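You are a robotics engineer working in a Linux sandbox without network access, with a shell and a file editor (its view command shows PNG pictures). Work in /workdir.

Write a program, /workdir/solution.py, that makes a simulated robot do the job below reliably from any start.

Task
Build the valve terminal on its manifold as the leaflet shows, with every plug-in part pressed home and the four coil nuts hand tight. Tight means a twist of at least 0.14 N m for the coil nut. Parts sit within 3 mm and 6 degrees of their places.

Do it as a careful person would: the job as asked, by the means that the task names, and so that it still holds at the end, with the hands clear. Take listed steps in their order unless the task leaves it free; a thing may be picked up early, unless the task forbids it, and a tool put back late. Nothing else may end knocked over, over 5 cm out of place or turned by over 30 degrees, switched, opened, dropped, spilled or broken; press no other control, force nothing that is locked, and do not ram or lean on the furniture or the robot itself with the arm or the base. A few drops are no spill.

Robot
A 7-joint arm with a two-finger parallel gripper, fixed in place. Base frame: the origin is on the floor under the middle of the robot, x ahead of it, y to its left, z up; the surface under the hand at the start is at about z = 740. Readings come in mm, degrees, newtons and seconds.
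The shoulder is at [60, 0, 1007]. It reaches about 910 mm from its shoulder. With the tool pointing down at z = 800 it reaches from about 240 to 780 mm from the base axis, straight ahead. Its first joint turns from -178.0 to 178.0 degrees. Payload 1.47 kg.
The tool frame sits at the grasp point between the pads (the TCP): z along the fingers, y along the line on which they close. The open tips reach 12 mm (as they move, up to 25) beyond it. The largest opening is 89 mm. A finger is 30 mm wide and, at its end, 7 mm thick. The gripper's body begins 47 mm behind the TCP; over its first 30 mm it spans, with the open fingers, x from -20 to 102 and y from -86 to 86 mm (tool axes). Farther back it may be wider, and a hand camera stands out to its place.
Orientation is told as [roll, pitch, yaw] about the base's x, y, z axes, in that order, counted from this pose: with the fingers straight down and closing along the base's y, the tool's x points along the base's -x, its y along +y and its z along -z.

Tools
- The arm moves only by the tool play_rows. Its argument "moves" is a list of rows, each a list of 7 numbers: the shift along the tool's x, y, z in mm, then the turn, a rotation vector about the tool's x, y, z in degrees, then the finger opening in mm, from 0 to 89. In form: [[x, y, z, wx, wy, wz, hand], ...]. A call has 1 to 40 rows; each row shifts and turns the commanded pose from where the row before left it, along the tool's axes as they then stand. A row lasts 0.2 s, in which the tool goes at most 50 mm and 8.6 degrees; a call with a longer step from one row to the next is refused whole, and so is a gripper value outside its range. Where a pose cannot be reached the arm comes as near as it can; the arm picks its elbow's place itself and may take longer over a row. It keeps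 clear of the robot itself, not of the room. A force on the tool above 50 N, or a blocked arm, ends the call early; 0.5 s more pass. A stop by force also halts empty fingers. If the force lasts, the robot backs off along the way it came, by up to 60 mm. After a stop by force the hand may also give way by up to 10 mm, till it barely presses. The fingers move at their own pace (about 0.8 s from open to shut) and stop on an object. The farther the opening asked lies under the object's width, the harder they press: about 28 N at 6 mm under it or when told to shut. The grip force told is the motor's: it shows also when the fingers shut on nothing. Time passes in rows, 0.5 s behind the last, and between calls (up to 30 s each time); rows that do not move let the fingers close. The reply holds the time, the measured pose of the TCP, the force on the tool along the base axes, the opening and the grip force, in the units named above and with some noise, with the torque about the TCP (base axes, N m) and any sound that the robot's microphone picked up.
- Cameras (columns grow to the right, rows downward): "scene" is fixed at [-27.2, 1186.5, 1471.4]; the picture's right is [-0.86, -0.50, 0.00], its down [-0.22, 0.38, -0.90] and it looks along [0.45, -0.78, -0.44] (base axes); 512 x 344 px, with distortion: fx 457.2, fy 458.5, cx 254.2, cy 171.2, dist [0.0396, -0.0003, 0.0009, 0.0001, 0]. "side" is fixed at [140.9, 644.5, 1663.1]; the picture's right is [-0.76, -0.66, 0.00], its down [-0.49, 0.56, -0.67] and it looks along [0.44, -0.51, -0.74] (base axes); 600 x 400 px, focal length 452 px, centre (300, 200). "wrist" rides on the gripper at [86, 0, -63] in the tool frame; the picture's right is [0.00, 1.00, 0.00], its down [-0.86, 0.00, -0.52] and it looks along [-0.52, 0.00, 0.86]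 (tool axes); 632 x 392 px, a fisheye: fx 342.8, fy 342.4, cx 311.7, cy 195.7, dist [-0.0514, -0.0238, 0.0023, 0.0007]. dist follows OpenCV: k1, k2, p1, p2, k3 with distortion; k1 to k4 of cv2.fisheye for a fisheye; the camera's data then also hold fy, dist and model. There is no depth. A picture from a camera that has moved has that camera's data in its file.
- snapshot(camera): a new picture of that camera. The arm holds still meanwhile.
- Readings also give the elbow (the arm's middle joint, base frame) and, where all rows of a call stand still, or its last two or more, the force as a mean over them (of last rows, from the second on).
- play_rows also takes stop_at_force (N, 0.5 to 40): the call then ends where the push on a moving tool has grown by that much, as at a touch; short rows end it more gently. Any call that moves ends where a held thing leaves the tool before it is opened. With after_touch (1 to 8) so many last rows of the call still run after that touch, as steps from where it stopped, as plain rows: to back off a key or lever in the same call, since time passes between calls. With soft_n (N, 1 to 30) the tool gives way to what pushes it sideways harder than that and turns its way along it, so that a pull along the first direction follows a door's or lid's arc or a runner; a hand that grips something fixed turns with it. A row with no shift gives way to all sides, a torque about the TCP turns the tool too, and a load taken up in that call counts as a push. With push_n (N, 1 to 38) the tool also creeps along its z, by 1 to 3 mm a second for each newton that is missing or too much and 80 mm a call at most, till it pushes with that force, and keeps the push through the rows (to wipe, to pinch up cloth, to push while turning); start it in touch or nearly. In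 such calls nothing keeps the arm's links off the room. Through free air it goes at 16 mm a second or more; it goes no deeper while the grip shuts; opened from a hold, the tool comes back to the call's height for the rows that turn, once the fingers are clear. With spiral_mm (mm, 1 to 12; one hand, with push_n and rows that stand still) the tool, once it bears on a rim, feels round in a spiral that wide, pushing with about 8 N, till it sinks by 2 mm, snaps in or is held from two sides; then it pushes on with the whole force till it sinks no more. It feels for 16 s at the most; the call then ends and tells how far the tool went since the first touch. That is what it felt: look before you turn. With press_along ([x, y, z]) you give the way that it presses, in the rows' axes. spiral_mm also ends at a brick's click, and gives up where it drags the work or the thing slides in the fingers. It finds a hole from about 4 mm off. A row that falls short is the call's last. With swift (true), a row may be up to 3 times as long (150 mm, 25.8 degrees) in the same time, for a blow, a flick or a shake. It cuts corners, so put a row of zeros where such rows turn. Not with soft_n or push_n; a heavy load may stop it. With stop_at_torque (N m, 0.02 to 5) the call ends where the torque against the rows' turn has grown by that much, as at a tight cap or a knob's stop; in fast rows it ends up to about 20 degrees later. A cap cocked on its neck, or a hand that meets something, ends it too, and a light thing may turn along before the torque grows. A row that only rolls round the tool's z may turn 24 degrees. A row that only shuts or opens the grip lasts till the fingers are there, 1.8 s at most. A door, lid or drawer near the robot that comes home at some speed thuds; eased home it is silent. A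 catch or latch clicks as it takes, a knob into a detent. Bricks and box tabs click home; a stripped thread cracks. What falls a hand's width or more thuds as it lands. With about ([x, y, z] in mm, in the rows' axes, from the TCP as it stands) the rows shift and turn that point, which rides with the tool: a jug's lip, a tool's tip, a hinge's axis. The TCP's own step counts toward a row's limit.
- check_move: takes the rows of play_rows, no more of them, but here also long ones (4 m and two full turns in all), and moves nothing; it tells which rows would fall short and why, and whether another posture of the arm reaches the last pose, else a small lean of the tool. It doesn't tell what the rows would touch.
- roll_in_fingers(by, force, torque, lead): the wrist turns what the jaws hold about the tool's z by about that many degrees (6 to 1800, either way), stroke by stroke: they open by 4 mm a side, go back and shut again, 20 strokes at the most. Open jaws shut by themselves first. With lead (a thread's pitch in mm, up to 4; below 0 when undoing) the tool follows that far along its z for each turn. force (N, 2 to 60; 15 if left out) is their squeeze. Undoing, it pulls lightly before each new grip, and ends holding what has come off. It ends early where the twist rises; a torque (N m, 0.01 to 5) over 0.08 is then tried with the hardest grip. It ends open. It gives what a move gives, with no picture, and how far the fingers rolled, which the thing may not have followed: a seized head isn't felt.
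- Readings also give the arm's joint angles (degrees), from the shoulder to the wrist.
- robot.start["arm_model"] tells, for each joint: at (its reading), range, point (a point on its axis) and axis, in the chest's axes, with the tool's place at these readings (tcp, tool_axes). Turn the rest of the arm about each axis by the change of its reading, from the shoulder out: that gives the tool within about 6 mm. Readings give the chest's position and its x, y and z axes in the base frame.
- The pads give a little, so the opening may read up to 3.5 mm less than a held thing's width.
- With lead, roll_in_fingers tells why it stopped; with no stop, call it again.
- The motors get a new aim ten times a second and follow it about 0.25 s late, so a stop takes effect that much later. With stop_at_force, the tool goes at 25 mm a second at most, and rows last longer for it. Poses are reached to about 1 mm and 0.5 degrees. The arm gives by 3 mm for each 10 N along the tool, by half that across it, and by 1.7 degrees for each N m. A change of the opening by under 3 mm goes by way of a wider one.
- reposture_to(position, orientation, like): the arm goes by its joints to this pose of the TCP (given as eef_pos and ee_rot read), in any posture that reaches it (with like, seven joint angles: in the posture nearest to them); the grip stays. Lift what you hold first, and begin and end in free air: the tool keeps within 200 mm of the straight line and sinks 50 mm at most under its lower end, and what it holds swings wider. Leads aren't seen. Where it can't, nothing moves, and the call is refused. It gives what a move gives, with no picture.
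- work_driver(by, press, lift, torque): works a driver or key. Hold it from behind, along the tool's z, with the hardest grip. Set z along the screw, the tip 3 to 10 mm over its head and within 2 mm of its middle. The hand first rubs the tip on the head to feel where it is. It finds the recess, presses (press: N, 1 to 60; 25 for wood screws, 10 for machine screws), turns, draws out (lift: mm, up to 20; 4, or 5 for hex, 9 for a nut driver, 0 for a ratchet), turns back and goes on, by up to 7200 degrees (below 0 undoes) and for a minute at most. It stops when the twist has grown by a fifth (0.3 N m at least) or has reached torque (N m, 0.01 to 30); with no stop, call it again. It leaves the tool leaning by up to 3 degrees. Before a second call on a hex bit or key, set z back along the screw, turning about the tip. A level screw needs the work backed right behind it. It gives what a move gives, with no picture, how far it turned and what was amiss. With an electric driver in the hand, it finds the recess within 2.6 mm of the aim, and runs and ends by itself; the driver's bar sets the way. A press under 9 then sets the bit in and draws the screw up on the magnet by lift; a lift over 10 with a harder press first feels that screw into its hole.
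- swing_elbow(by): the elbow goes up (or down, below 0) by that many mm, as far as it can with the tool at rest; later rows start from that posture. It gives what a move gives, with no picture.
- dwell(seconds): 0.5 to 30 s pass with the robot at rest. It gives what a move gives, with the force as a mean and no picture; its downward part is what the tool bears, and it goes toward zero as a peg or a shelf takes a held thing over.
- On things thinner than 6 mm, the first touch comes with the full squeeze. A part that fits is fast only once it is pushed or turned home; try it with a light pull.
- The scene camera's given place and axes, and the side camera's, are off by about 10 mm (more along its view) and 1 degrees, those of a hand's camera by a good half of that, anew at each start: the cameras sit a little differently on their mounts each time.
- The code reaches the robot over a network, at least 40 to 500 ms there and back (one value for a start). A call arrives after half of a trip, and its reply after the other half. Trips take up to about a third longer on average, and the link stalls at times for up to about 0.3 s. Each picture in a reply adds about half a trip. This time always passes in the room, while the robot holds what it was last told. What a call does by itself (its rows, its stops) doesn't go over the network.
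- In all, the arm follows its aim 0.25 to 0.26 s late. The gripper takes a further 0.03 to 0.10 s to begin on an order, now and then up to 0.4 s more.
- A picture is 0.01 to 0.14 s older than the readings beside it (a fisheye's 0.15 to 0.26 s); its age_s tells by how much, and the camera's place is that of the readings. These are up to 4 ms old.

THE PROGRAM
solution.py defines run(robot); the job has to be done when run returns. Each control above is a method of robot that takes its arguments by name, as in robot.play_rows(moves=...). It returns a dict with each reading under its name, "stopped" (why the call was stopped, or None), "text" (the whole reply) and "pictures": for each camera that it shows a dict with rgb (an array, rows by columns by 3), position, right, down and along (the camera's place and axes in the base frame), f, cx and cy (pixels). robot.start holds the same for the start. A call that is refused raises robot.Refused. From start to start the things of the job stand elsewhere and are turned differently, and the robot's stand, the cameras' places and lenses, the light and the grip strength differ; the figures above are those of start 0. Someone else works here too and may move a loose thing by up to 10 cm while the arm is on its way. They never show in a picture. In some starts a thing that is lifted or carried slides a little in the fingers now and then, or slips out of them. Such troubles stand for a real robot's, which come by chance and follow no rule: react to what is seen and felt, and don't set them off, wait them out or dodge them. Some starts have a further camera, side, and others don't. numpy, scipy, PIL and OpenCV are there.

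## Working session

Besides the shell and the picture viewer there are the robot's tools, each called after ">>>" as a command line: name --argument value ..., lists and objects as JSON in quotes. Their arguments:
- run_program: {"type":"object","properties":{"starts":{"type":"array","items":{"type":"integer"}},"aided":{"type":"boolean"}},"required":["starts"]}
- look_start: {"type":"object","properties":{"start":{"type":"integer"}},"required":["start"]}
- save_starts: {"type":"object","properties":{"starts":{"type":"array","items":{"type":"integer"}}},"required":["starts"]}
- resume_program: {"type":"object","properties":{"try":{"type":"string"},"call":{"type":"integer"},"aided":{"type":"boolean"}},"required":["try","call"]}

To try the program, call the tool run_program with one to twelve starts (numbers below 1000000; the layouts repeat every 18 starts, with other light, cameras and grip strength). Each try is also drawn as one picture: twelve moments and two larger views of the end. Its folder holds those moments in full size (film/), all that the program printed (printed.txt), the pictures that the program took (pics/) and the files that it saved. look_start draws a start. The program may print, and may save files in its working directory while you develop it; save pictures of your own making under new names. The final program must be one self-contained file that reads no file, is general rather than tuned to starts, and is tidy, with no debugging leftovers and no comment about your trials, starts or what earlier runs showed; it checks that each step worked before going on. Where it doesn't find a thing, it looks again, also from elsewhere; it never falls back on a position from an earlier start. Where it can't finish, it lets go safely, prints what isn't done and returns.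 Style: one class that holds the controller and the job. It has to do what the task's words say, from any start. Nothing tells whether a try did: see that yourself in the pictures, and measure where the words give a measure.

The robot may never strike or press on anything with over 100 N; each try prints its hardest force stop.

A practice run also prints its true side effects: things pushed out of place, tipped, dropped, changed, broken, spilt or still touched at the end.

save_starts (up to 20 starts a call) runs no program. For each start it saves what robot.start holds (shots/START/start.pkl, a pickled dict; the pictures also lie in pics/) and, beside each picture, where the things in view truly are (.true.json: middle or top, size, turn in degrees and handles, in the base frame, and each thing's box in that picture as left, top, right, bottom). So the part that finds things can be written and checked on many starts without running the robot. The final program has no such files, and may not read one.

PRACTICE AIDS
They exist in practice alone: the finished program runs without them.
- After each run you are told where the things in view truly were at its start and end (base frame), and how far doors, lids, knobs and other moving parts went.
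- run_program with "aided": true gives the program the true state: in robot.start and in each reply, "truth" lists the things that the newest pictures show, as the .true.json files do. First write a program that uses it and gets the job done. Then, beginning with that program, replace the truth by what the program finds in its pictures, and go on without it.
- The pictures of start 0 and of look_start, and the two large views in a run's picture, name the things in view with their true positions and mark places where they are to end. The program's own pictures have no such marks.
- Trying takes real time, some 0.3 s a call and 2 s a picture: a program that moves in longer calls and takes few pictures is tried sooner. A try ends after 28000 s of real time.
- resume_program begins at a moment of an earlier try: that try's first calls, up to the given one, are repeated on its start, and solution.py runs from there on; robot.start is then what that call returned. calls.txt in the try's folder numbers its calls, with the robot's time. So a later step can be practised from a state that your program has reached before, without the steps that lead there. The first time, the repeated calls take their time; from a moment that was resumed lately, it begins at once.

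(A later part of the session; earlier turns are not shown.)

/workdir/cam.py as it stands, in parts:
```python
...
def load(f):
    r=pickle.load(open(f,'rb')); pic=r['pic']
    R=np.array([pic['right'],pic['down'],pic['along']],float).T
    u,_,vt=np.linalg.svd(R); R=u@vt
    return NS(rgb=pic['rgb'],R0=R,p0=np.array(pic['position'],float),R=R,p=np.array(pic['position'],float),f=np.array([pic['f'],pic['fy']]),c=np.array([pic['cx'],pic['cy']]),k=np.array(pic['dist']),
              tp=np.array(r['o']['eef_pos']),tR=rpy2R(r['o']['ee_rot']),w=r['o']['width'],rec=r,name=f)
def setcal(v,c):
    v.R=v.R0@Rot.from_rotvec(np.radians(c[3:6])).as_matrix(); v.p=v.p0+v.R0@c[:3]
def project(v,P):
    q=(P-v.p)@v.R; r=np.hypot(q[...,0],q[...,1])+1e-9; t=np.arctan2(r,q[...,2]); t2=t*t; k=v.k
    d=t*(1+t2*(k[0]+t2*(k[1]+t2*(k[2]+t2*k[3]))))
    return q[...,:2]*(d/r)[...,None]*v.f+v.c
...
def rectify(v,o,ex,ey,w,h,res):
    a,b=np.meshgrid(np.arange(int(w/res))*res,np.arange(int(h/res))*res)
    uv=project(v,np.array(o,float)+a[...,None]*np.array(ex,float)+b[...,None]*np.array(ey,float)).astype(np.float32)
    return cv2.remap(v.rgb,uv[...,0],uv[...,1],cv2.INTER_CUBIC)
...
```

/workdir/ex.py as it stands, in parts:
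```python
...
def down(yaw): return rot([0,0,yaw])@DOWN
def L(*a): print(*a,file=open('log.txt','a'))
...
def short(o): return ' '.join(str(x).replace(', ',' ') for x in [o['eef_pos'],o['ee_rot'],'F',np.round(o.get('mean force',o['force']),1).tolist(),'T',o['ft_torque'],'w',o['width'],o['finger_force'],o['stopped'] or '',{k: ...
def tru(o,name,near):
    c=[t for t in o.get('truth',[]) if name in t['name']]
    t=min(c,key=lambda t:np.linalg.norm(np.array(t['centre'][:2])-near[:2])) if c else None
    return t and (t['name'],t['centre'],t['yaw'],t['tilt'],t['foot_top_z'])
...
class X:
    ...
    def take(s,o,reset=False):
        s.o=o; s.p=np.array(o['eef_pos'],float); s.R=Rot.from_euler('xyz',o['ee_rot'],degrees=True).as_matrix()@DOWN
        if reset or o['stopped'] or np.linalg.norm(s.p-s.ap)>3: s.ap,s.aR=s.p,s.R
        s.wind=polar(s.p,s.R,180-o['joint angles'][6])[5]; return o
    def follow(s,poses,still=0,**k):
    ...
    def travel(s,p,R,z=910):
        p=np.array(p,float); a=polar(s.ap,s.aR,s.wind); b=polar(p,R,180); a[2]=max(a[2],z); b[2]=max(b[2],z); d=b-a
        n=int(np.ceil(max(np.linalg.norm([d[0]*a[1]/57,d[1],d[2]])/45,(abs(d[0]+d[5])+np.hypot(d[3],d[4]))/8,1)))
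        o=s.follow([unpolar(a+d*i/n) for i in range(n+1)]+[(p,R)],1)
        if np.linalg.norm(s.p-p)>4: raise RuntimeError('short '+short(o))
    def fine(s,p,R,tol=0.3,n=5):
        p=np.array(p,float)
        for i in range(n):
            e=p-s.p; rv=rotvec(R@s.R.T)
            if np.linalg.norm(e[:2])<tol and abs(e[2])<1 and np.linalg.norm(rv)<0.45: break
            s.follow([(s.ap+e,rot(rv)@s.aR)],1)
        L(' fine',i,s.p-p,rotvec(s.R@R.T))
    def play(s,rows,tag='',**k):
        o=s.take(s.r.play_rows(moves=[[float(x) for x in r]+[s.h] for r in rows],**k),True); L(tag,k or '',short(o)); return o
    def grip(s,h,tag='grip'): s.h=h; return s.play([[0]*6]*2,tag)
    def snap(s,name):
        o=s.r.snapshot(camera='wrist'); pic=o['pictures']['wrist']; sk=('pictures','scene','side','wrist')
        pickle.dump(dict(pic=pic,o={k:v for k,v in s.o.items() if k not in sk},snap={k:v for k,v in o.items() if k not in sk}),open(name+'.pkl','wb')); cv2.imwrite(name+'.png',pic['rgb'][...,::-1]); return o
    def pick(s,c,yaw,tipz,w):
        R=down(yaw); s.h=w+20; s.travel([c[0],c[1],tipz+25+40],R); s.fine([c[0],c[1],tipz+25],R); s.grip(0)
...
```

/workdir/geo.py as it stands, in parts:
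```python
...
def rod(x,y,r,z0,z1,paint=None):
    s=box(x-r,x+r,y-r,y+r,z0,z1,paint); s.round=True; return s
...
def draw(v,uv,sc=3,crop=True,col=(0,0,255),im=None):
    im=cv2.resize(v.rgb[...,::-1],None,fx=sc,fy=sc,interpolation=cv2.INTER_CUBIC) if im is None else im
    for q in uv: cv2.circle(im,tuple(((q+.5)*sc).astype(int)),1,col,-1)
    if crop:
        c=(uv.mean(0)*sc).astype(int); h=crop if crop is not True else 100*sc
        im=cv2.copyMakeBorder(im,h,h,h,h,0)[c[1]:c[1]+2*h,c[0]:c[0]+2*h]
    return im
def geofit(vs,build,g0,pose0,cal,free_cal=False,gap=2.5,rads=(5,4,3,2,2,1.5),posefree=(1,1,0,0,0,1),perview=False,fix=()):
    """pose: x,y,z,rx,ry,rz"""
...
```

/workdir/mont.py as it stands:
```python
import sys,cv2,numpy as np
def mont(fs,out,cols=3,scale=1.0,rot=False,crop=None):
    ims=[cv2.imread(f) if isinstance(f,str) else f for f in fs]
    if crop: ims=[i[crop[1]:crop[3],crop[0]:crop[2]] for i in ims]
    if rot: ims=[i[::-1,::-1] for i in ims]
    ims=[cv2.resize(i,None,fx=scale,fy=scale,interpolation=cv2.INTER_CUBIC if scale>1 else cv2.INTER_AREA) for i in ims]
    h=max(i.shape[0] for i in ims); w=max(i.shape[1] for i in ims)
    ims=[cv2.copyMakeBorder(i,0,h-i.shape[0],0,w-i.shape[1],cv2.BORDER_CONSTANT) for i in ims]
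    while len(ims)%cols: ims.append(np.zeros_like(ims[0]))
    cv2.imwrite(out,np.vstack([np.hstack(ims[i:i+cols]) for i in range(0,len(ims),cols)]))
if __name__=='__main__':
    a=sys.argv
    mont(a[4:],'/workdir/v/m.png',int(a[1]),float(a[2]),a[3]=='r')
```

```bash
cd /workdir && head -3 runs/011_start0/calls.txt; tail -3 runs/011_start0/calls.txt; cat > t1.py <<'EOF'
from geo import *
from mont import mont
np.set_printoptions(suppress=True,linewidth=200,precision=1)
C=pickle.load(open('cal_all.pkl','rb')); ims=[]
for lay,xy,names in ((0,(188,-247),'l1 l2 l0 s02'),(11,(-18,-245),'c5 c3 s11 c4'),(12,(-120,-160),'c5 c3 s14 c4'),(5,(180,-190),'c4 s12 s04 l1'),(17,(150,-150),'c4 s12 l1 l2')):
    po,cal=C[lay]
    for n in names.split():
        v=load(f'data/{lay}/{n}.pkl'); setcal(v,cal); P=np.array([po[0]+xy[0],po[1]+xy[1],760]); uv=project(v,P); s=np.linalg.norm(P-v.p)/343
        a=(P-v.p)/np.linalg.norm(P-v.p); ex=np.cross(a,[0,0,1]); ex/=np.linalg.norm(ex); ey=np.cross(a,ex)
        ims.append(rectify(v,P-ex*50-ey*50,ex,ey,100,100,0.4)[...,::-1])
mont(ims,'v/m.png',4,1)
EOF
python3 t1.py
```

```text
1 9.2 s play_rows
2 13.3 s play_rows
3 14.4 s play_rows
132 322.6 s play_rows
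133 323.7 s play_rows
134 323.9 s snapshot
```

View /workdir/v/m.png

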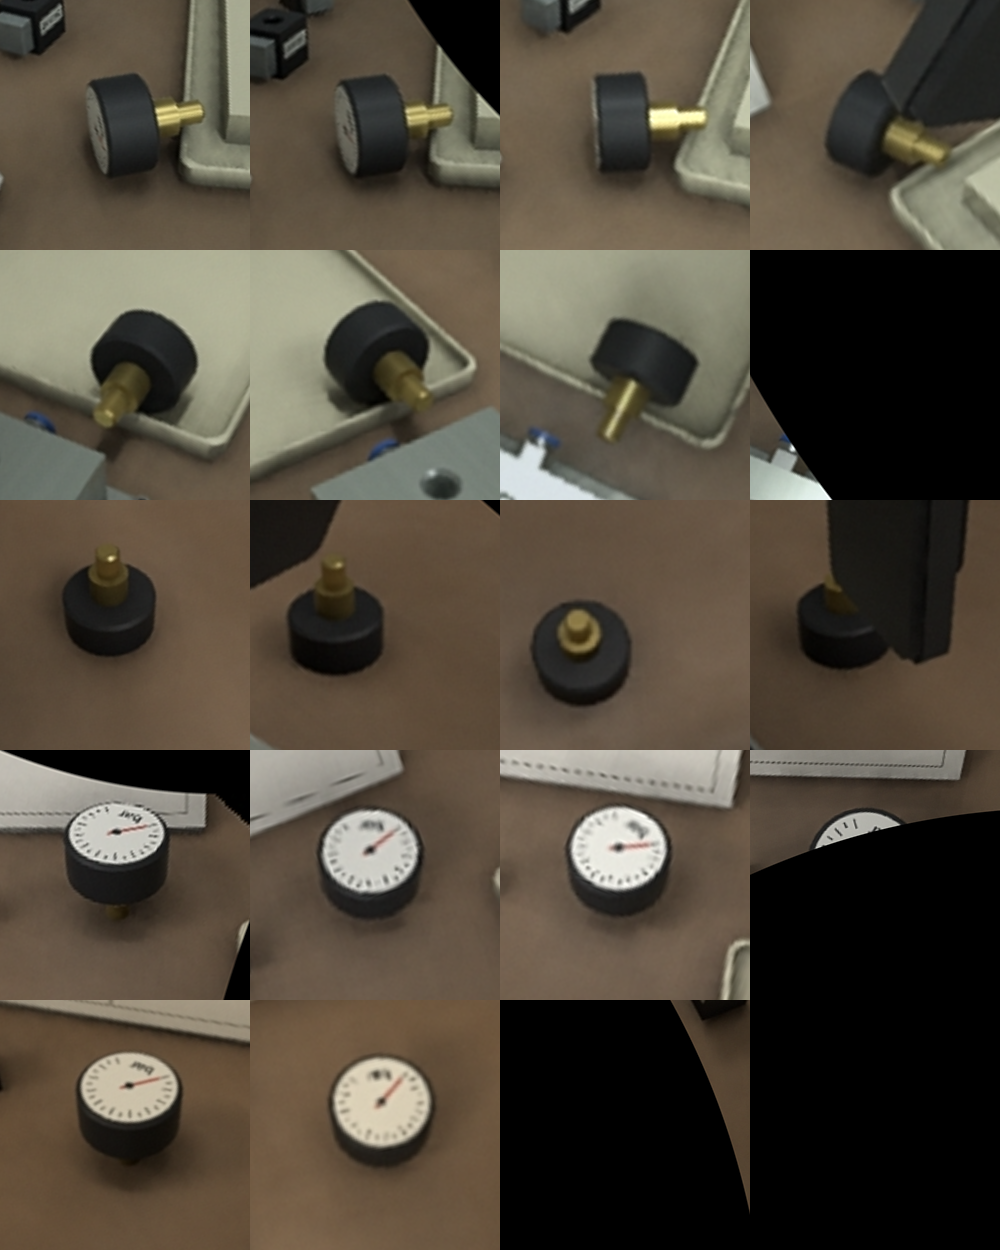

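```bash
cd /workdir && cat > t1.py <<'EOF'
from geo import *
from mont import mont
np.set_printoptions(suppress=True,linewidth=200,precision=1)
C=pickle.load(open('cal_all.pkl','rb')); ims=[]
def gauge(g): return [rod(0,0,g.r0,0,g.z0),rod(0,0,g.r1,g.z0,g.z1),rod(0,0,g.R,g.z1,g.h)],[]
def sil(g): return [rod(0,0,g.r0,0,g.z0),rod(0,0,g.r1,g.z0,g.z1),rod(0,0,g.R,g.z1,g.h)],[]
def go(lay,names,build,g,pose,pf):
    po,cal=C[lay]; vs=[load(f'data/{lay}/{n}.pkl') for n in names.split()]
    pose=np.array(pose,float); pose[:2]+=po[:2]
    r=geofit(vs,build,g,pose,cal,gap=1.5,posefree=pf,rads=(10,8,6,4),fix=list(g))
    r=geofit(vs,build,g,r[1],cal,gap=1.5,posefree=pf,rads=(5,4,3,2,2,1.5)); print(r[1][:2]-po[:2])
    ims.extend(draw(v,v.uv,3,150) for v in vs[:3])
g=dict(r0=5,z0=10,r1=8,z1=24,R=20,h=42)
go(12,'c5 c3 s14',gauge,g,[-127,-163,782,180,0,0],(1,1,1,0,0,0))
go(5,'c4 s12 l1',gauge,g,[180,-190,740,0,0,0],(1,1,0,0,0,0))
go(17,'c4 s12',gauge,g,[150,-150,740,0,0,0],(1,1,0,0,0,0))
go(0,'l1 l2 l0',gauge,g,[195,-275,760,-90,0,0],(1,1,1,1,0,1))
mont(ims,'v/m.png',4,1)
r=pickle.load(open('data/1/s05.pkl','rb')); print([t for t in r['snap']['truth'] if 'sil' in t['name']],C[1][0])
EOF
python3 t1.py
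```

```text
{'r0': 5.0, 'z0': 10.0, 'r1': 8.0, 'z1': 24.0, 'R': 20.0, 'h': 42.0}
pose [ 408.5 -181.3  782.1  180.     0.     0. ] cal [-0.9 -1.   1.  -0.   0.4  0.3]
med [1.35, 1.39, 1.11]
{'r0': 3.46, 'z0': 8.25, 'r1': 7.67, 'z1': 22.56, 'R': 20.46, 'h': 34.21}
pose [ 408.4 -181.6  780.3  180.     0.     0. ] cal [-0.9 -1.   1.  -0.   0.4  0.3]
med [0.29, 0.29, 0.5]
[-126.1 -165.8]
{'r0': 5.0, 'z0': 10.0, 'r1': 8.0, 'z1': 24.0, 'R': 20.0, 'h': 42.0}
pose [ 713.  -106.1  740.     0.     0.     0. ] cal [ 0.4 -1.2 -3.5 -0.2  0.5  0.3]
med [1.24, 1.48, 0.81]
{'r0': 4.38, 'z0': 12.24, 'r1': 7.73, 'z1': 22.1, 'R': 18.13, 'h': 43.72}
pose [ 712.9 -105.1  740.     0.     0.     0. ] cal [ 0.4 -1.2 -3.5 -0.2  0.5  0.3]
med [0.44, 0.29, 0.86]
[ 179.1 -187.1]
{'r0': 5.0, 'z0': 10.0, 'r1': 8.0, 'z1': 24.0, 'R': 20.0, 'h': 42.0}
pose [685.5 -67.7 740.    0.    0.    0. ] cal [-1.7 -1.3 -5.1 -0.   0.4 -0.1]
med [1.31, 1.39]
{'r0': 3.83, 'z0': 10.0, 'r1': 8.0, 'z1': 22.62, 'R': 17.89, 'h': 44.43}
pose [683.8 -68.  740.    0.    0.    0. ] cal [-1.7 -1.3 -5.1 -0.   0.4 -0.1]
med [0.22, 0.38]
[ 148.8 -151.9]
{'r0': 5.0, 'z0': 10.0, 'r1': 8.0, 'z1': 24.0, 'R': 20.0, 'h': 42.0}
pose [ 783.8 -262.3  739.5  -81.5    0.    16.8] cal [-4.2  3.8  7.7 -0.1  0.1 -0.3]
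med [1.42, 2.03, 1.23]
{'r0': 5.0, 'z0': 10.0, 'r1': 8.0, 'z1': 17.88, 'R': 17.87, 'h': 48.12}
pose [ 779.8 -267.5  732.2  -74.     0.    13.9] cal [-4.2  3.8  7.7 -0.1  0.1 -0.3]
med [0.27, 0.51, 0.57]
[ 197.  -301.7]
[{'name': 'silencer', 'centre': [447.0, -153.0, 748.0], 'size': [16.0, 16.0, 48.0], 'yaw': 59.0, 'tilt': 90, 'foot_top_z': [738.0, 757.0]}, {'name': 'silencer', 'centre': [800.0, -261.0, 764.0], 'size': [16.0, 16.0, 48.0], 'yaw': -9.0, 'tilt': 0, 'foot_top_z': [740.0, 788.0]}] [533.2 134.7 740.    0.    0.   -0. ]
```

View /workdir/v/m.png

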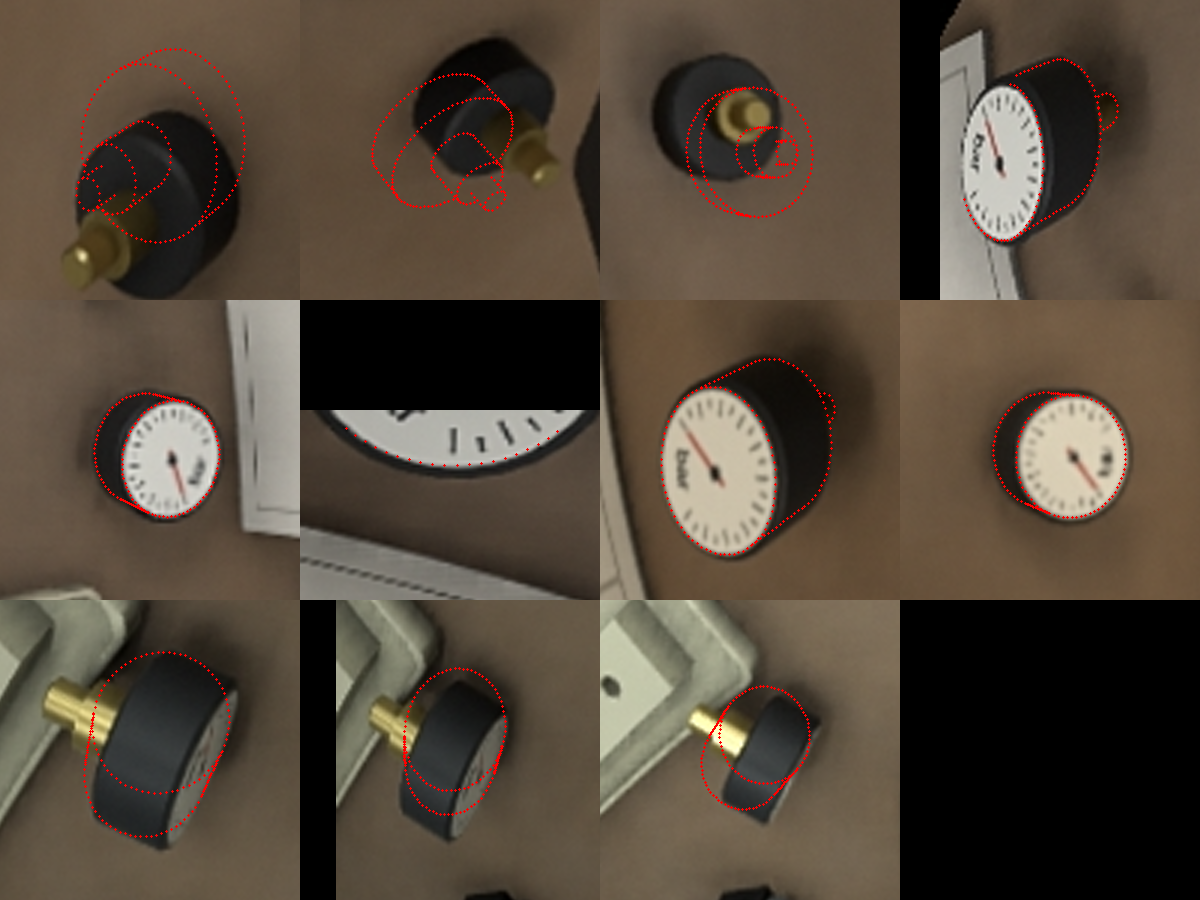

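```bash
cd /workdir && cat > t1.py <<'EOF'
from geo import *
from mont import mont
np.set_printoptions(suppress=True,linewidth=200,precision=1)
C=pickle.load(open('cal_all.pkl','rb')); ims=[]
def gauge(g): return [rod(0,0,g.r0,0,g.z0),rod(0,0,g.r1,g.z0,g.z1),rod(0,0,g.R,g.z1,g.h)],[]
def gauge2(g): return gauge(g)[0],[rod(0,0,g.d,g.h,g.h+.5)]
def go(lay,names,build,g,pose,pf,seed=True):
    po,cal=C[lay]; vs=[load(f'data/{lay}/{n}.pkl') for n in names.split()]
    pose=np.array(pose,float); pose[:2]+=po[:2]; R=Rot.from_euler('xyz',pose[3:],degrees=True).as_matrix()
    if seed:
        Q=np.random.rand(3000,3)*[40,40,18]+[-20,-20,g['z1']]; Q=Q[np.hypot(Q[:,0],Q[:,1])<20][:400]@R.T; best=[]
        for v in vs: setcal(v,cal)
        for dx in range(-30,31,2):
            for dy in range(-30,31,2):
                best.append((sum(v.rgb[tuple(project(v,Q+pose[:3]+[dx,dy,0]).round().astype(int).clip(0,[631,391]).T[::-1])][:,0].mean() for v in vs),dx,dy))
        pose[:2]+=min(best)[1:]
    r=geofit(vs,build,g,pose,cal,gap=1.5,posefree=pf,rads=(6,4),fix=list(g))
    r=geofit(vs,build,g,r[1],cal,gap=1.5,posefree=pf,rads=(4,3,2,2,1.5)); print(r[1][:2]-po[:2])
    ims.extend(draw(v,v.uv,3,150) for v in vs[:3])
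g=dict(r0=5,z0=11,r1=8,z1=25,R=20,h=43)
go(12,'c5 c3 s14',gauge,g,[-127,-163,783,180,0,0],(1,1,1,0,0,0))
go(0,'l1 l2 l0',gauge,g,[195,-275,760,-90,0,-10],(1,1,1,1,0,1))
go(5,'c4 s12 l1',gauge2,dict(g,d=18.5),[179,-187,740,0,0,0],(1,1,0,0,0,0),False)
go(17,'c4 s12',gauge2,dict(g,d=18.5),[149,-152,740,0,0,0],(1,1,0,0,0,0),False)
a=np.radians(59)
for sg in(1,):
  for rx in (90,-90): go(1,'s05 s10 s11',gauge,dict(r0=4,z0=11,r1=7.5,z1=19,R=8,h=48),[447-533.2-24*np.sin(a)*rx/90,-153-134.7+24*np.cos(a)*rx/90,748,rx,0,59],(1,1,1,1,0,1),False)
mont(ims,'v/m.png',6,0.8)
EOF
python3 t1.py | grep -v "'z0': 11.0"
```

```text
pose [ 415.9 -195.3  783.4  180.     0.     0. ] cal [-0.9 -1.   1.  -0.   0.4  0.3]
med [0.57, 0.52, 0.48]
{'r0': 4.85, 'z0': 11.27, 'r1': 7.89, 'z1': 24.73, 'R': 19.73, 'h': 41.29}
pose [ 416.  -195.2  783.1  180.     0.     0. ] cal [-0.9 -1.   1.  -0.   0.4  0.3]
med [0.27, 0.2, 0.31]
[-118.5 -179.4]
pose [ 763.7 -242.6  753.   -91.8    0.    -2.7] cal [-4.2  3.8  7.7 -0.1  0.1 -0.3]
med [1.25, 1.38, 1.34]
pose [ 768.3 -239.9  751.1  -87.2    0.     2.9] cal [-4.2  3.8  7.7 -0.1  0.1 -0.3]
med [0.48, 0.44, 0.47]
[ 185.4 -274.1]
pose [ 712.9 -105.3  740.     0.     0.     0. ] cal [ 0.4 -1.2 -3.5 -0.2  0.5  0.3]
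med [0.88, 0.66, 0.78]
pose [ 712.9 -105.2  740.     0.     0.     0. ] cal [ 0.4 -1.2 -3.5 -0.2  0.5  0.3]
med [0.43, 0.21, 0.94]
[ 179.2 -187.2]
pose [684.9 -68.  740.    0.    0.    0. ] cal [-1.7 -1.3 -5.1 -0.   0.4 -0.1]
med [0.94, 1.23]
pose [684.  -68.1 740.    0.    0.    0. ] cal [-1.7 -1.3 -5.1 -0.   0.4 -0.1]
med [0.33, 0.33]
[ 148.9 -151.9]
pose [ 425.6 -140.   753.5  106.1    0.    61. ] cal [-2.1  2.2  5.7  0.2 -0.1  0.2]
med [0.8, 0.58, 1.02]
{'r0': 7.39, 'z0': 10.3, 'r1': 7.7, 'z1': 19.74, 'R': 7.63, 'h': 47.12}
pose [ 426.4 -139.2  748.3   92.9    0.    58. ] cal [-2.1  2.2  5.7  0.2 -0.1  0.2]
med [0.4, 0.34, 0.2]
[-106.8 -273.8]
pose [ 466.9 -164.2  743.9  -84.2    0.    58.4] cal [-2.1  2.2  5.7  0.2 -0.1  0.2]
med [0.52, 0.67, 0.52]
pose [ 465.2 -163.2  746.6  -88.5    0.    58.3] cal [-2.1  2.2  5.7  0.2 -0.1  0.2]
med [0.31, 0.33, 0.19]
[ -67.9 -297.9]
```

View /workdir/v/m.png

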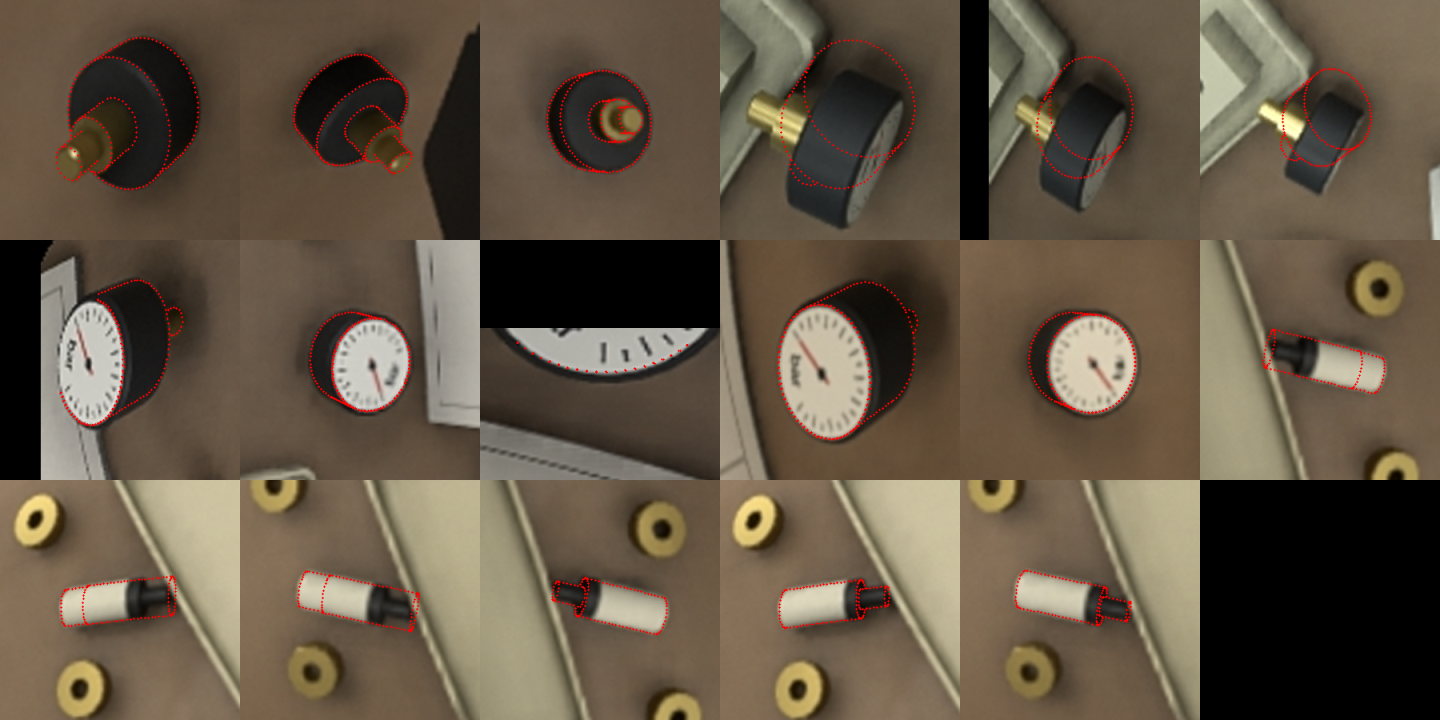

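```bash
cd /workdir && python3 t1.py | grep "r0" | sed -n '2p;6p;8p;12p'; python3 -c "
import pickle,numpy as np
from cam import *
C=pickle.load(open('cal_all.pkl','rb'))
for l in (5,17):
  e=np.mean([(lambda v:v.p0-(v.tp+v.tR@[86.06,0,-63]))(load(f'data/{l}/c{n}.pkl')) for n in range(6)],0); print(l,C[l][0][:3]-e,e)
  print([(t['name'],t['centre'],t['yaw'],t['tilt']) for t in pickle.load(open(f'data/{l}/s03.pkl','rb'))['snap']['truth']])
"
```

```text
{'r0': 4.86, 'z0': 11.29, 'r1': 7.9, 'z1': 24.74, 'R': 19.73, 'h': 41.29}
{'r0': 4.26, 'z0': 11.02, 'r1': 8.0, 'z1': 21.94, 'R': 18.12, 'h': 43.3, 'd': 18.08}
{'r0': 3.98, 'z0': 11.0, 'r1': 8.0, 'z1': 22.53, 'R': 17.93, 'h': 44.18, 'd': 17.97}
{'r0': 4.03, 'z0': 11.04, 'r1': 7.62, 'z1': 17.19, 'R': 7.59, 'h': 45.72}
5 [534.02052499  83.33839578 739.13607023] [-0.27735049 -1.3104393   0.86392977]
[('solenoid coil', [612.0, 164.0, 753.0], 87.0, 0), ('solenoid coil', [348.0, -234.0, 753.0], 130.0, 0), ('solenoid coil', [508.0, -332.0, 757.0], -1.0, 0), ('solenoid coil', [818.0, -187.0, 753.0], 160.0, 0), ('air valve', [681.0, 136.0, 768.0], 47.0, 0), ('coil nut', [408.0, -303.0, 746.0], 108.0, 0), ('air valve', [536.0, 369.0, 772.0], 10.0, 0), ('coil nut', [626.0, 39.0, 746.0], 154.0, 0), ('air valve', [783.0, 375.0, 768.0], -117.0, 0), ('coil nut', [555.0, -421.0, 746.0], -41.0, 0), ('air valve', [370.0, 294.0, 768.0], -20.0, 0), ('coil nut', [511.0, -127.0, 750.0], 36.0, 24), ('blanking plate', [645.0, 446.0, 754.0], -76.0, 0), ('bus module', [425.0, 390.0, 766.0], 144.0, 0), ('silencer', [707.0, -39.0, 764.0], -84.0, 0), ('silencer', [681.0, 13.0, 764.0], -137.0, 0)]
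17 [534.19532755  83.27173887 739.3921919 ] [0.88337174 0.60182663 0.6078081 ]
[('solenoid coil', [611.0, -213.0, 757.0], -158.0, 0), ('solenoid coil', [708.0, 20.0, 753.0], 35.0, 0), ('solenoid coil', [821.0, -313.0, 753.0], 165.0, 0), ('solenoid coil', [515.0, -361.0, 757.0], -113.0, 0), ('air valve', [554.0, 386.0, 772.0], -61.0, 0), ('coil nut', [367.0, -124.0, 746.0], 59.0, 0), ('air valve', [356.0, 492.0, 768.0], 142.0, 0), ('coil nut', [655.0, 20.0, 746.0], -21.0, 0), ('air valve', [605.0, 559.0, 768.0], 175.0, 0), ('coil nut', [423.0, -276.0, 746.0], 58.0, 0), ('air valve', [619.0, 207.0, 768.0], -16.0, 0), ('coil nut', [515.0, -256.0, 750.0], 167.0, 0), ('blanking plate', [645.0, 102.0, 750.0], -86.0, 0), ('bus module', [800.0, 358.0, 766.0], -148.0, 0), ('silencer', [484.0, 37.0, 770.0], 129.0, 0), ('silencer', [795.0, -227.0, 764.0], 61.0, 0)]
```

```bash
cd /workdir
cat > solution.py <<'EOF'
import sys,os; sys.path.insert(0,'/workdir')
from ex import *
def run(robot):
    n=int(os.getcwd().split('start')[-1]); M=np.array([584.2,34.0]) if n%18==0 else np.array([534.,83.3])
    t0=time.time(); d=X(robot); R=down(180); Z=[[0]*6]
    def put(name,xy,z,h0,offs,**k):
        d.travel([xy[0],xy[1],z+h0+20],R)
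        for i,of in enumerate(offs):
            if i: d.follow([(d.p+[0,0,h0+22],d.R)])
            Q=down(180+of[2]); d.follow([(np.array([xy[0]+of[0],xy[1]+of[1],z+h0+12]),Q)]); d.fine([xy[0]+of[0],xy[1]+of[1],z+h0+2],Q); t=d.o['time_s']
            o=d.play(Z*(12 if name=='coil' else 8),f'{name} {of}',**k); L('   rel',d.p-[*xy,z],o['time_s']-t)
    def free(name,xy,w):
        d.grip(w+10); d.follow([(d.p+[0,0,60],d.R)]); o=d.snap(name+'_after'); L(tru(o,name,xy))
    offs=[(0,0,0),(1.5,0,0),(0,1.5,0),(2.5,0,0),(0,2.5,0),(0,0,4),(-3.5,0,0),(0,0,0)]
    if n==18: d.pick([478,27],0,746,22); put('plate',M,774+31,7,offs,push_n=12,soft_n=2); free('plate',M,22)
    if n==36: d.pick([478,27],0,746,22); put('plate',M,774+31,7,offs,push_n=12,spiral_mm=4); free('plate',M,22)
    if n in(54,72): d.pick([469,-265],180,740+24,16); put('silencer',M+[-22,-135],763+24+25,11,offs,push_n=12,**(dict(soft_n=2) if n==54 else dict(spiral_mm=4))); free('silencer',M+[-22,-135],16)
    if n==5: d.pick(M+[179.2,-187.2],180,740+26,40); put('gauge',M+[0,-176],763+26+25,11,offs,push_n=12,spiral_mm=4); free('gauge',M,40)
    if n in(90,108):
        d.pick([364,317],314,746,22); put('valve',M+[0,-46],774+31,7,offs[:1],push_n=12,soft_n=2); free('valve',M+[0,-46],22)
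        a=np.radians(-153+90); d.pick(np.array([690,-33])-4.5*np.array([np.cos(a),np.sin(a)]),-153+90+180,746,24); xy=M+[15,-46]
        put('coil',xy,796+31,33,offs[:1] if n==90 else offs[2:3],push_n=8,**(dict(soft_n=1) if n==90 else dict(spiral_mm=4))); free('coil',xy,24); L(tru(d.snap('v'),'valve',xy))
        d.pick([448,-45],180,742.5,22); put('nut',xy,774+55+2.5+25,0,offs[:1],push_n=3,soft_n=1); d.snap('nut_on')
        if n==90:
            for tq in (.2,.2,.2,.2,.3,.45,.7):
                o=d.take(robot.roll_in_fingers(by=1800,lead=1.25,torque=tq,force=15),True); L('roll',tq,short(o),o['time_s']); o=d.snap('n'); L(tru(o,'nut',xy),tru(o,'valve',xy))
    L(time.time()-t0,d.o['time_s'])
EOF
```

```text
(no output)
```

>>> run_program --starts '[18,36,54,72,5,90,108]' --aided true

```text
start 18: the program ran to its end; ended at 98 s after 64 calls; force stops 0; side effects: none; picture: runs/012_start18/film.png
truly, at the start (base frame, mm): solenoid coil middle [681.0, -116.0, 753.0], turned 56.0 degrees; solenoid coil middle [690.0, -33.0, 753.0], turned -153.0 degrees; solenoid coil middle [832.0, -390.0, 753.0], turned 35.0 degrees; solenoid coil middle [835.0, -301.0, 753.0], turned -18.0 degrees; air valve middle [700.0, 132.0, 768.0], turned 35.0 degrees; coil nut middle [751.0, -84.0, 746.0], turned 15.0 degrees; air valve middle [670.0, 287.0, 772.0], turned 161.0 degrees; coil nut middle [683.0, 61.0, 746.0], turned 144.0 degrees; air valve middle [364.0, 317.0, 768.0], turned 44.0 degrees; coil nut middle [627.0, -278.0, 750.0], turned -140.0 degrees; air valve middle [689.0, 527.0, 768.0], turned 50.0 degrees; coil nut middle [448.0, -45.0, 746.0], turned 13.0 degrees; blanking plate middle [478.0, 27.0, 750.0], turned 90.0 degrees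; bus module middle [658.0, 210.0, 769.0], turned 117.0 degrees; silencer middle [533.0, -101.0, 770.0], turned -104.0 degrees; silencer middle [469.0, -265.0, 764.0], turned 42.0 degrees
truly, at the end (base frame, mm): solenoid coil middle [681.0, -116.0, 753.0], turned 56.0 degrees; solenoid coil middle [690.0, -33.0, 753.0], turned -153.0 degrees; solenoid coil middle [832.0, -390.0, 753.0], turned 35.0 degrees; solenoid coil middle [835.0, -301.0, 753.0], turned -18.0 degrees; air valve middle [700.0, 132.0, 768.0], turned 35.0 degrees; coil nut middle [751.0, -84.0, 746.0], turned 15.0 degrees; air valve middle [670.0, 287.0, 772.0], turned 161.0 degrees; coil nut middle [683.0, 61.0, 746.0], turned 144.0 degrees; air valve middle [364.0, 317.0, 768.0], turned 44.0 degrees; coil nut middle [627.0, -278.0, 750.0], turned -140.0 degrees; air valve middle [689.0, 527.0, 768.0], turned 50.0 degrees; coil nut middle [448.0, -45.0, 746.0], turned 13.0 degrees; blanking plate middle [584.0, 34.0, 784.0], turned -90.0 degrees; bus module middle [658.0, 210.0, 769.0], turned 117.0 degrees; silencer middle [533.0, -101.0, 770.0], turned -104.0 degrees; silencer middle [469.0, -265.0, 764.0], turned 42.0 degrees

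start 36: the program ran to its end; ended at 125 s after 70 calls; force stops 0; side effects: none; picture: runs/012_start36/film.png
truly, at the start (base frame, mm): solenoid coil middle [681.0, -116.0, 753.0], turned 56.0 degrees; solenoid coil middle [690.0, -33.0, 753.0], turned -153.0 degrees; solenoid coil middle [832.0, -390.0, 753.0], turned 35.0 degrees; solenoid coil middle [835.0, -301.0, 753.0], turned -18.0 degrees; air valve middle [700.0, 132.0, 768.0], turned 35.0 degrees; coil nut middle [751.0, -84.0, 746.0], turned 15.0 degrees; air valve middle [670.0, 287.0, 772.0], turned 161.0 degrees; coil nut middle [683.0, 61.0, 746.0], turned 144.0 degrees; air valve middle [364.0, 317.0, 768.0], turned 44.0 degrees; coil nut middle [627.0, -278.0, 750.0], turned -140.0 degrees; air valve middle [689.0, 527.0, 768.0], turned 50.0 degrees; coil nut middle [448.0, -45.0, 746.0], turned 13.0 degrees; blanking plate middle [478.0, 27.0, 750.0], turned 90.0 degrees; bus module middle [658.0, 210.0, 769.0], turned 117.0 degrees; silencer middle [533.0, -101.0, 770.0], turned -104.0 degrees; silencer middle [469.0, -265.0, 764.0], turned 42.0 degrees
truly, at the end (base frame, mm): solenoid coil middle [681.0, -116.0, 753.0], turned 56.0 degrees; solenoid coil middle [690.0, -33.0, 753.0], turned -153.0 degrees; solenoid coil middle [832.0, -390.0, 753.0], turned 35.0 degrees; solenoid coil middle [835.0, -301.0, 753.0], turned -18.0 degrees; air valve middle [700.0, 132.0, 768.0], turned 35.0 degrees; coil nut middle [751.0, -84.0, 746.0], turned 15.0 degrees; air valve middle [670.0, 287.0, 772.0], turned 161.0 degrees; coil nut middle [683.0, 61.0, 746.0], turned 144.0 degrees; air valve middle [364.0, 317.0, 768.0], turned 44.0 degrees; coil nut middle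 [627.0, -278.0, 750.0], turned -140.0 degrees; air valve middle [689.0, 527.0, 768.0], turned 50.0 degrees; coil nut middle [448.0, -45.0, 746.0], turned 13.0 degrees; blanking plate middle [584.0, 34.0, 784.0], turned -90.0 degrees; bus module middle [658.0, 210.0, 769.0], turned 117.0 degrees; silencer middle [533.0, -101.0, 770.0], turned -104.0 degrees; silencer middle [469.0, -265.0, 764.0], turned 42.0 degrees

start 54: the program ran to its end; ended at 97 s after 63 calls; force stops 0; side effects: none; picture: runs/012_start54/film.png
truly, at the start (base frame, mm): solenoid coil middle [681.0, -116.0, 753.0], turned 56.0 degrees; solenoid coil middle [690.0, -33.0, 753.0], turned -153.0 degrees; solenoid coil middle [832.0, -390.0, 753.0], turned 35.0 degrees; solenoid coil middle [835.0, -301.0, 753.0], turned -18.0 degrees; air valve middle [700.0, 132.0, 768.0], turned 35.0 degrees; coil nut middle [751.0, -84.0, 746.0], turned 15.0 degrees; air valve middle [670.0, 287.0, 772.0], turned 161.0 degrees; coil nut middle [683.0, 61.0, 746.0], turned 144.0 degrees; air valve middle [364.0, 317.0, 768.0], turned 44.0 degrees; coil nut middle [627.0, -278.0, 750.0], turned -140.0 degrees; air valve middle [689.0, 527.0, 768.0], turned 50.0 degrees; coil nut middle [448.0, -45.0, 746.0], turned 13.0 degrees; blanking plate middle [478.0, 27.0, 750.0], turned 90.0 degrees; bus module middle [658.0, 210.0, 769.0], turned 117.0 degrees; silencer middle [533.0, -101.0, 770.0], turned -104.0 degrees; silencer middle [469.0, -265.0, 764.0], turned 42.0 degrees
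truly, at the end (base frame, mm): solenoid coil middle [681.0, -116.0, 753.0], turned 56.0 degrees; solenoid coil middle [690.0, -33.0, 753.0], turned -153.0 degrees; solenoid coil middle [832.0, -390.0, 753.0], turned 35.0 degrees; solenoid coil middle [835.0, -301.0, 753.0], turned -18.0 degrees; air valve middle [700.0, 132.0, 768.0], turned 35.0 degrees; coil nut middle [751.0, -84.0, 746.0], turned 15.0 degrees; air valve middle [670.0, 287.0, 772.0], turned 161.0 degrees; coil nut middle [683.0, 61.0, 746.0], turned 144.0 degrees; air valve middle [364.0, 317.0, 768.0], turned 44.0 degrees; coil nut middle [627.0, -278.0, 750.0], turned -140.0 degrees; air valve middle [689.0, 527.0, 768.0], turned 50.0 degrees; coil nut middle [448.0, -45.0, 746.0], turned 13.0 degrees; blanking plate middle [478.0, 27.0, 750.0], turned 90.0 degrees; bus module middle [658.0, 210.0, 769.0], turned 117.0 degrees; silencer middle [533.0, -101.0, 770.0], turned -104.0 degrees; silencer middle [562.0, -101.0, 786.0], turned 30.0 degrees

start 72: the program ran to its end; ended at 101 s after 70 calls; force stops 0; side effects: none; picture: runs/012_start72/film.png
truly, at the start (base frame, mm): solenoid coil middle [681.0, -116.0, 753.0], turned 56.0 degrees; solenoid coil middle [690.0, -33.0, 753.0], turned -153.0 degrees; solenoid coil middle [832.0, -390.0, 753.0], turned 35.0 degrees; solenoid coil middle [835.0, -301.0, 753.0], turned -18.0 degrees; air valve middle [700.0, 132.0, 768.0], turned 35.0 degrees; coil nut middle [751.0, -84.0, 746.0], turned 15.0 degrees; air valve middle [670.0, 287.0, 772.0], turned 161.0 degrees; coil nut middle [683.0, 61.0, 746.0], turned 144.0 degrees; air valve middle [364.0, 317.0, 768.0], turned 44.0 degrees; coil nut middle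 [627.0, -278.0, 750.0], turned -140.0 degrees; air valve middle [689.0, 527.0, 768.0], turned 50.0 degrees; coil nut middle [448.0, -45.0, 746.0], turned 13.0 degrees; blanking plate middle [478.0, 27.0, 750.0], turned 90.0 degrees; bus module middle [658.0, 210.0, 769.0], turned 117.0 degrees; silencer middle [533.0, -101.0, 770.0], turned -104.0 degrees; silencer middle [469.0, -265.0, 764.0], turned 42.0 degrees
truly, at the end (base frame, mm): solenoid coil middle [681.0, -116.0, 753.0], turned 56.0 degrees; solenoid coil middle [690.0, -33.0, 753.0], turned -153.0 degrees; solenoid coil middle [832.0, -390.0, 753.0], turned 35.0 degrees; solenoid coil middle [835.0, -301.0, 753.0], turned -18.0 degrees; air valve middle [700.0, 132.0, 768.0], turned 35.0 degrees; coil nut middle [751.0, -84.0, 746.0], turned 15.0 degrees; air valve middle [670.0, 287.0, 772.0], turned 161.0 degrees; coil nut middle [683.0, 61.0, 746.0], turned 144.0 degrees; air valve middle [364.0, 317.0, 768.0], turned 44.0 degrees; coil nut middle [627.0, -278.0, 750.0], turned -140.0 degrees; air valve middle [689.0, 527.0, 768.0], turned 50.0 degrees; coil nut middle [448.0, -45.0, 746.0], turned 13.0 degrees; blanking plate middle [478.0, 27.0, 750.0], turned 90.0 degrees; bus module middle [658.0, 210.0, 769.0], turned 117.0 degrees; silencer middle [533.0, -101.0, 770.0], turned -104.0 degrees; silencer middle [562.0, -101.0, 786.0], turned 41.0 degrees

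start 5: the program ran to its end; ended at 93 s after 67 calls; force stops 0; side effects: none; picture: runs/012_start5/film.png
truly, at the start (base frame, mm): solenoid coil middle [612.0, 164.0, 753.0], turned 87.0 degrees; solenoid coil middle [348.0, -234.0, 753.0], turned 130.0 degrees; solenoid coil middle [508.0, -332.0, 757.0], turned -1.0 degrees; solenoid coil middle [818.0, -187.0, 753.0], turned 160.0 degrees; air valve middle [681.0, 136.0, 768.0], turned 47.0 degrees; coil nut middle [408.0, -303.0, 746.0], turned 108.0 degrees; air valve middle [536.0, 369.0, 772.0], turned 10.0 degrees; coil nut middle [626.0, 39.0, 746.0], turned 154.0 degrees; air valve middle [783.0, 375.0, 768.0], turned -117.0 degrees; coil nut middle [555.0, -421.0, 746.0], turned -41.0 degrees; air valve middle [370.0, 294.0, 768.0], turned -20.0 degrees; coil nut middle [511.0, -127.0, 750.0], turned 36.0 degrees; blanking plate middle [645.0, 446.0, 754.0], turned -76.0 degrees; bus module middle [425.0, 390.0, 766.0], turned 144.0 degrees; silencer middle [707.0, -39.0, 764.0], turned -84.0 degrees; silencer middle [681.0, 13.0, 764.0], turned -137.0 degrees
truly, at the end (base frame, mm): solenoid coil middle [612.0, 164.0, 753.0], turned 87.0 degrees; solenoid coil middle [348.0, -234.0, 753.0], turned 130.0 degrees; solenoid coil middle [508.0, -332.0, 757.0], turned -1.0 degrees; solenoid coil middle [818.0, -187.0, 753.0], turned 160.0 degrees; air valve middle [681.0, 136.0, 768.0], turned 47.0 degrees; coil nut middle [408.0, -303.0, 746.0], turned 108.0 degrees; air valve middle [536.0, 369.0, 772.0], turned 10.0 degrees; coil nut middle [626.0, 39.0, 746.0], turned 154.0 degrees; air valve middle [783.0, 375.0, 768.0], turned -117.0 degrees; coil nut middle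 [555.0, -421.0, 746.0], turned -41.0 degrees; air valve middle [370.0, 294.0, 768.0], turned -20.0 degrees; coil nut middle [511.0, -127.0, 750.0], turned 36.0 degrees; blanking plate middle [645.0, 446.0, 754.0], turned -76.0 degrees; bus module middle [425.0, 390.0, 766.0], turned 144.0 degrees; silencer middle [707.0, -39.0, 764.0], turned -84.0 degrees; silencer middle [681.0, 13.0, 764.0], turned -137.0 degrees

start 90: the program ran to its end; ended at 343 s after 62 calls; force stops 0; side effects: vt nut is still touched; picture: runs/012_start90/film.png
truly, at the start (base frame, mm): solenoid coil middle [681.0, -116.0, 753.0], turned 56.0 degrees; solenoid coil middle [690.0, -33.0, 753.0], turned -153.0 degrees; solenoid coil middle [832.0, -390.0, 753.0], turned 35.0 degrees; solenoid coil middle [835.0, -301.0, 753.0], turned -18.0 degrees; air valve middle [700.0, 132.0, 768.0], turned 35.0 degrees; coil nut middle [751.0, -84.0, 746.0], turned 15.0 degrees; air valve middle [670.0, 287.0, 772.0], turned 161.0 degrees; coil nut middle [683.0, 61.0, 746.0], turned 144.0 degrees; air valve middle [364.0, 317.0, 768.0], turned 44.0 degrees; coil nut middle [627.0, -278.0, 750.0], turned -140.0 degrees; air valve middle [689.0, 527.0, 768.0], turned 50.0 degrees; coil nut middle [448.0, -45.0, 746.0], turned 13.0 degrees; blanking plate middle [478.0, 27.0, 750.0], turned 90.0 degrees; bus module middle [658.0, 210.0, 769.0], turned 117.0 degrees; silencer middle [533.0, -101.0, 770.0], turned -104.0 degrees; silencer middle [469.0, -265.0, 764.0], turned 42.0 degrees
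truly, at the end (base frame, mm): solenoid coil middle [681.0, -116.0, 753.0], turned 56.0 degrees; solenoid coil middle [604.0, -13.0, 809.0], turned -92.0 degrees; solenoid coil middle [832.0, -390.0, 753.0], turned 35.0 degrees; solenoid coil middle [835.0, -301.0, 753.0], turned -18.0 degrees; air valve middle [700.0, 132.0, 768.0], turned 35.0 degrees; coil nut middle [751.0, -84.0, 746.0], turned 15.0 degrees; air valve middle [670.0, 287.0, 772.0], turned 161.0 degrees; coil nut middle [683.0, 61.0, 746.0], turned 144.0 degrees; air valve middle [584.0, -12.0, 802.0], turned -91.0 degrees; coil nut middle [627.0, -278.0, 750.0], turned -140.0 degrees; air valve middle [689.0, 527.0, 768.0], turned 50.0 degrees; coil nut middle [599.0, -13.0, 828.0], turned 167.0 degrees; blanking plate middle [478.0, 27.0, 750.0], turned 90.0 degrees; bus module middle [658.0, 210.0, 769.0], turned 117.0 degrees; silencer middle [533.0, -101.0, 770.0], turned -104.0 degrees; silencer middle [469.0, -265.0, 764.0], turned 42.0 degrees

start 108: the program ran to its end; ended at 68 s after 45 calls; force stops 0; side effects: vt nut is still touched; picture: runs/012_start108/film.png
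truly, at the start (base frame, mm): solenoid coil middle [681.0, -116.0, 753.0], turned 56.0 degrees; solenoid coil middle [690.0, -33.0, 753.0], turned -153.0 degrees; solenoid coil middle [832.0, -390.0, 753.0], turned 35.0 degrees; solenoid coil middle [835.0, -301.0, 753.0], turned -18.0 degrees; air valve middle [700.0, 132.0, 768.0], turned 35.0 degrees; coil nut middle [751.0, -84.0, 746.0], turned 15.0 degrees; air valve middle [670.0, 287.0, 772.0], turned 161.0 degrees; coil nut middle [683.0, 61.0, 746.0], turned 144.0 degrees; air valve middle [364.0, 317.0, 768.0], turned 44.0 degrees; coil nut middle [627.0, -278.0, 750.0], turned -140.0 degrees; air valve middle [689.0, 527.0, 768.0], turned 50.0 degrees; coil nut middle [448.0, -45.0, 746.0], turned 13.0 degrees; blanking plate middle [478.0, 27.0, 750.0], turned 90.0 degrees; bus module middle [658.0, 210.0, 769.0], turned 117.0 degrees; silencer middle [533.0, -101.0, 770.0], turned -104.0 degrees; silencer middle [469.0, -265.0, 764.0], turned 42.0 degrees
truly, at the end (base frame, mm): solenoid coil middle [681.0, -116.0, 753.0], turned 56.0 degrees; solenoid coil middle [603.0, -12.0, 809.0], turned -90.0 degrees; solenoid coil middle [832.0, -390.0, 753.0], turned 35.0 degrees; solenoid coil middle [835.0, -301.0, 753.0], turned -18.0 degrees; air valve middle [700.0, 132.0, 768.0], turned 35.0 degrees; coil nut middle [751.0, -84.0, 746.0], turned 15.0 degrees; air valve middle [670.0, 287.0, 772.0], turned 161.0 degrees; coil nut middle [683.0, 61.0, 746.0], turned 144.0 degrees; air valve middle [584.0, -12.0, 802.0], turned -90.0 degrees; coil nut middle [627.0, -278.0, 750.0], turned -140.0 degrees; air valve middle [689.0, 527.0, 768.0], turned 50.0 degrees; coil nut middle [599.0, -12.0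, 835.0], turned 13.0 degrees; blanking plate middle [478.0, 27.0, 750.0], turned 90.0 degrees; bus module middle [658.0, 210.0, 769.0], turned 117.0 degrees; silencer middle [533.0, -101.0, 770.0], turned -104.0 degrees; silencer middle [469.0, -265.0, 764.0], turned 42.0 degrees
```

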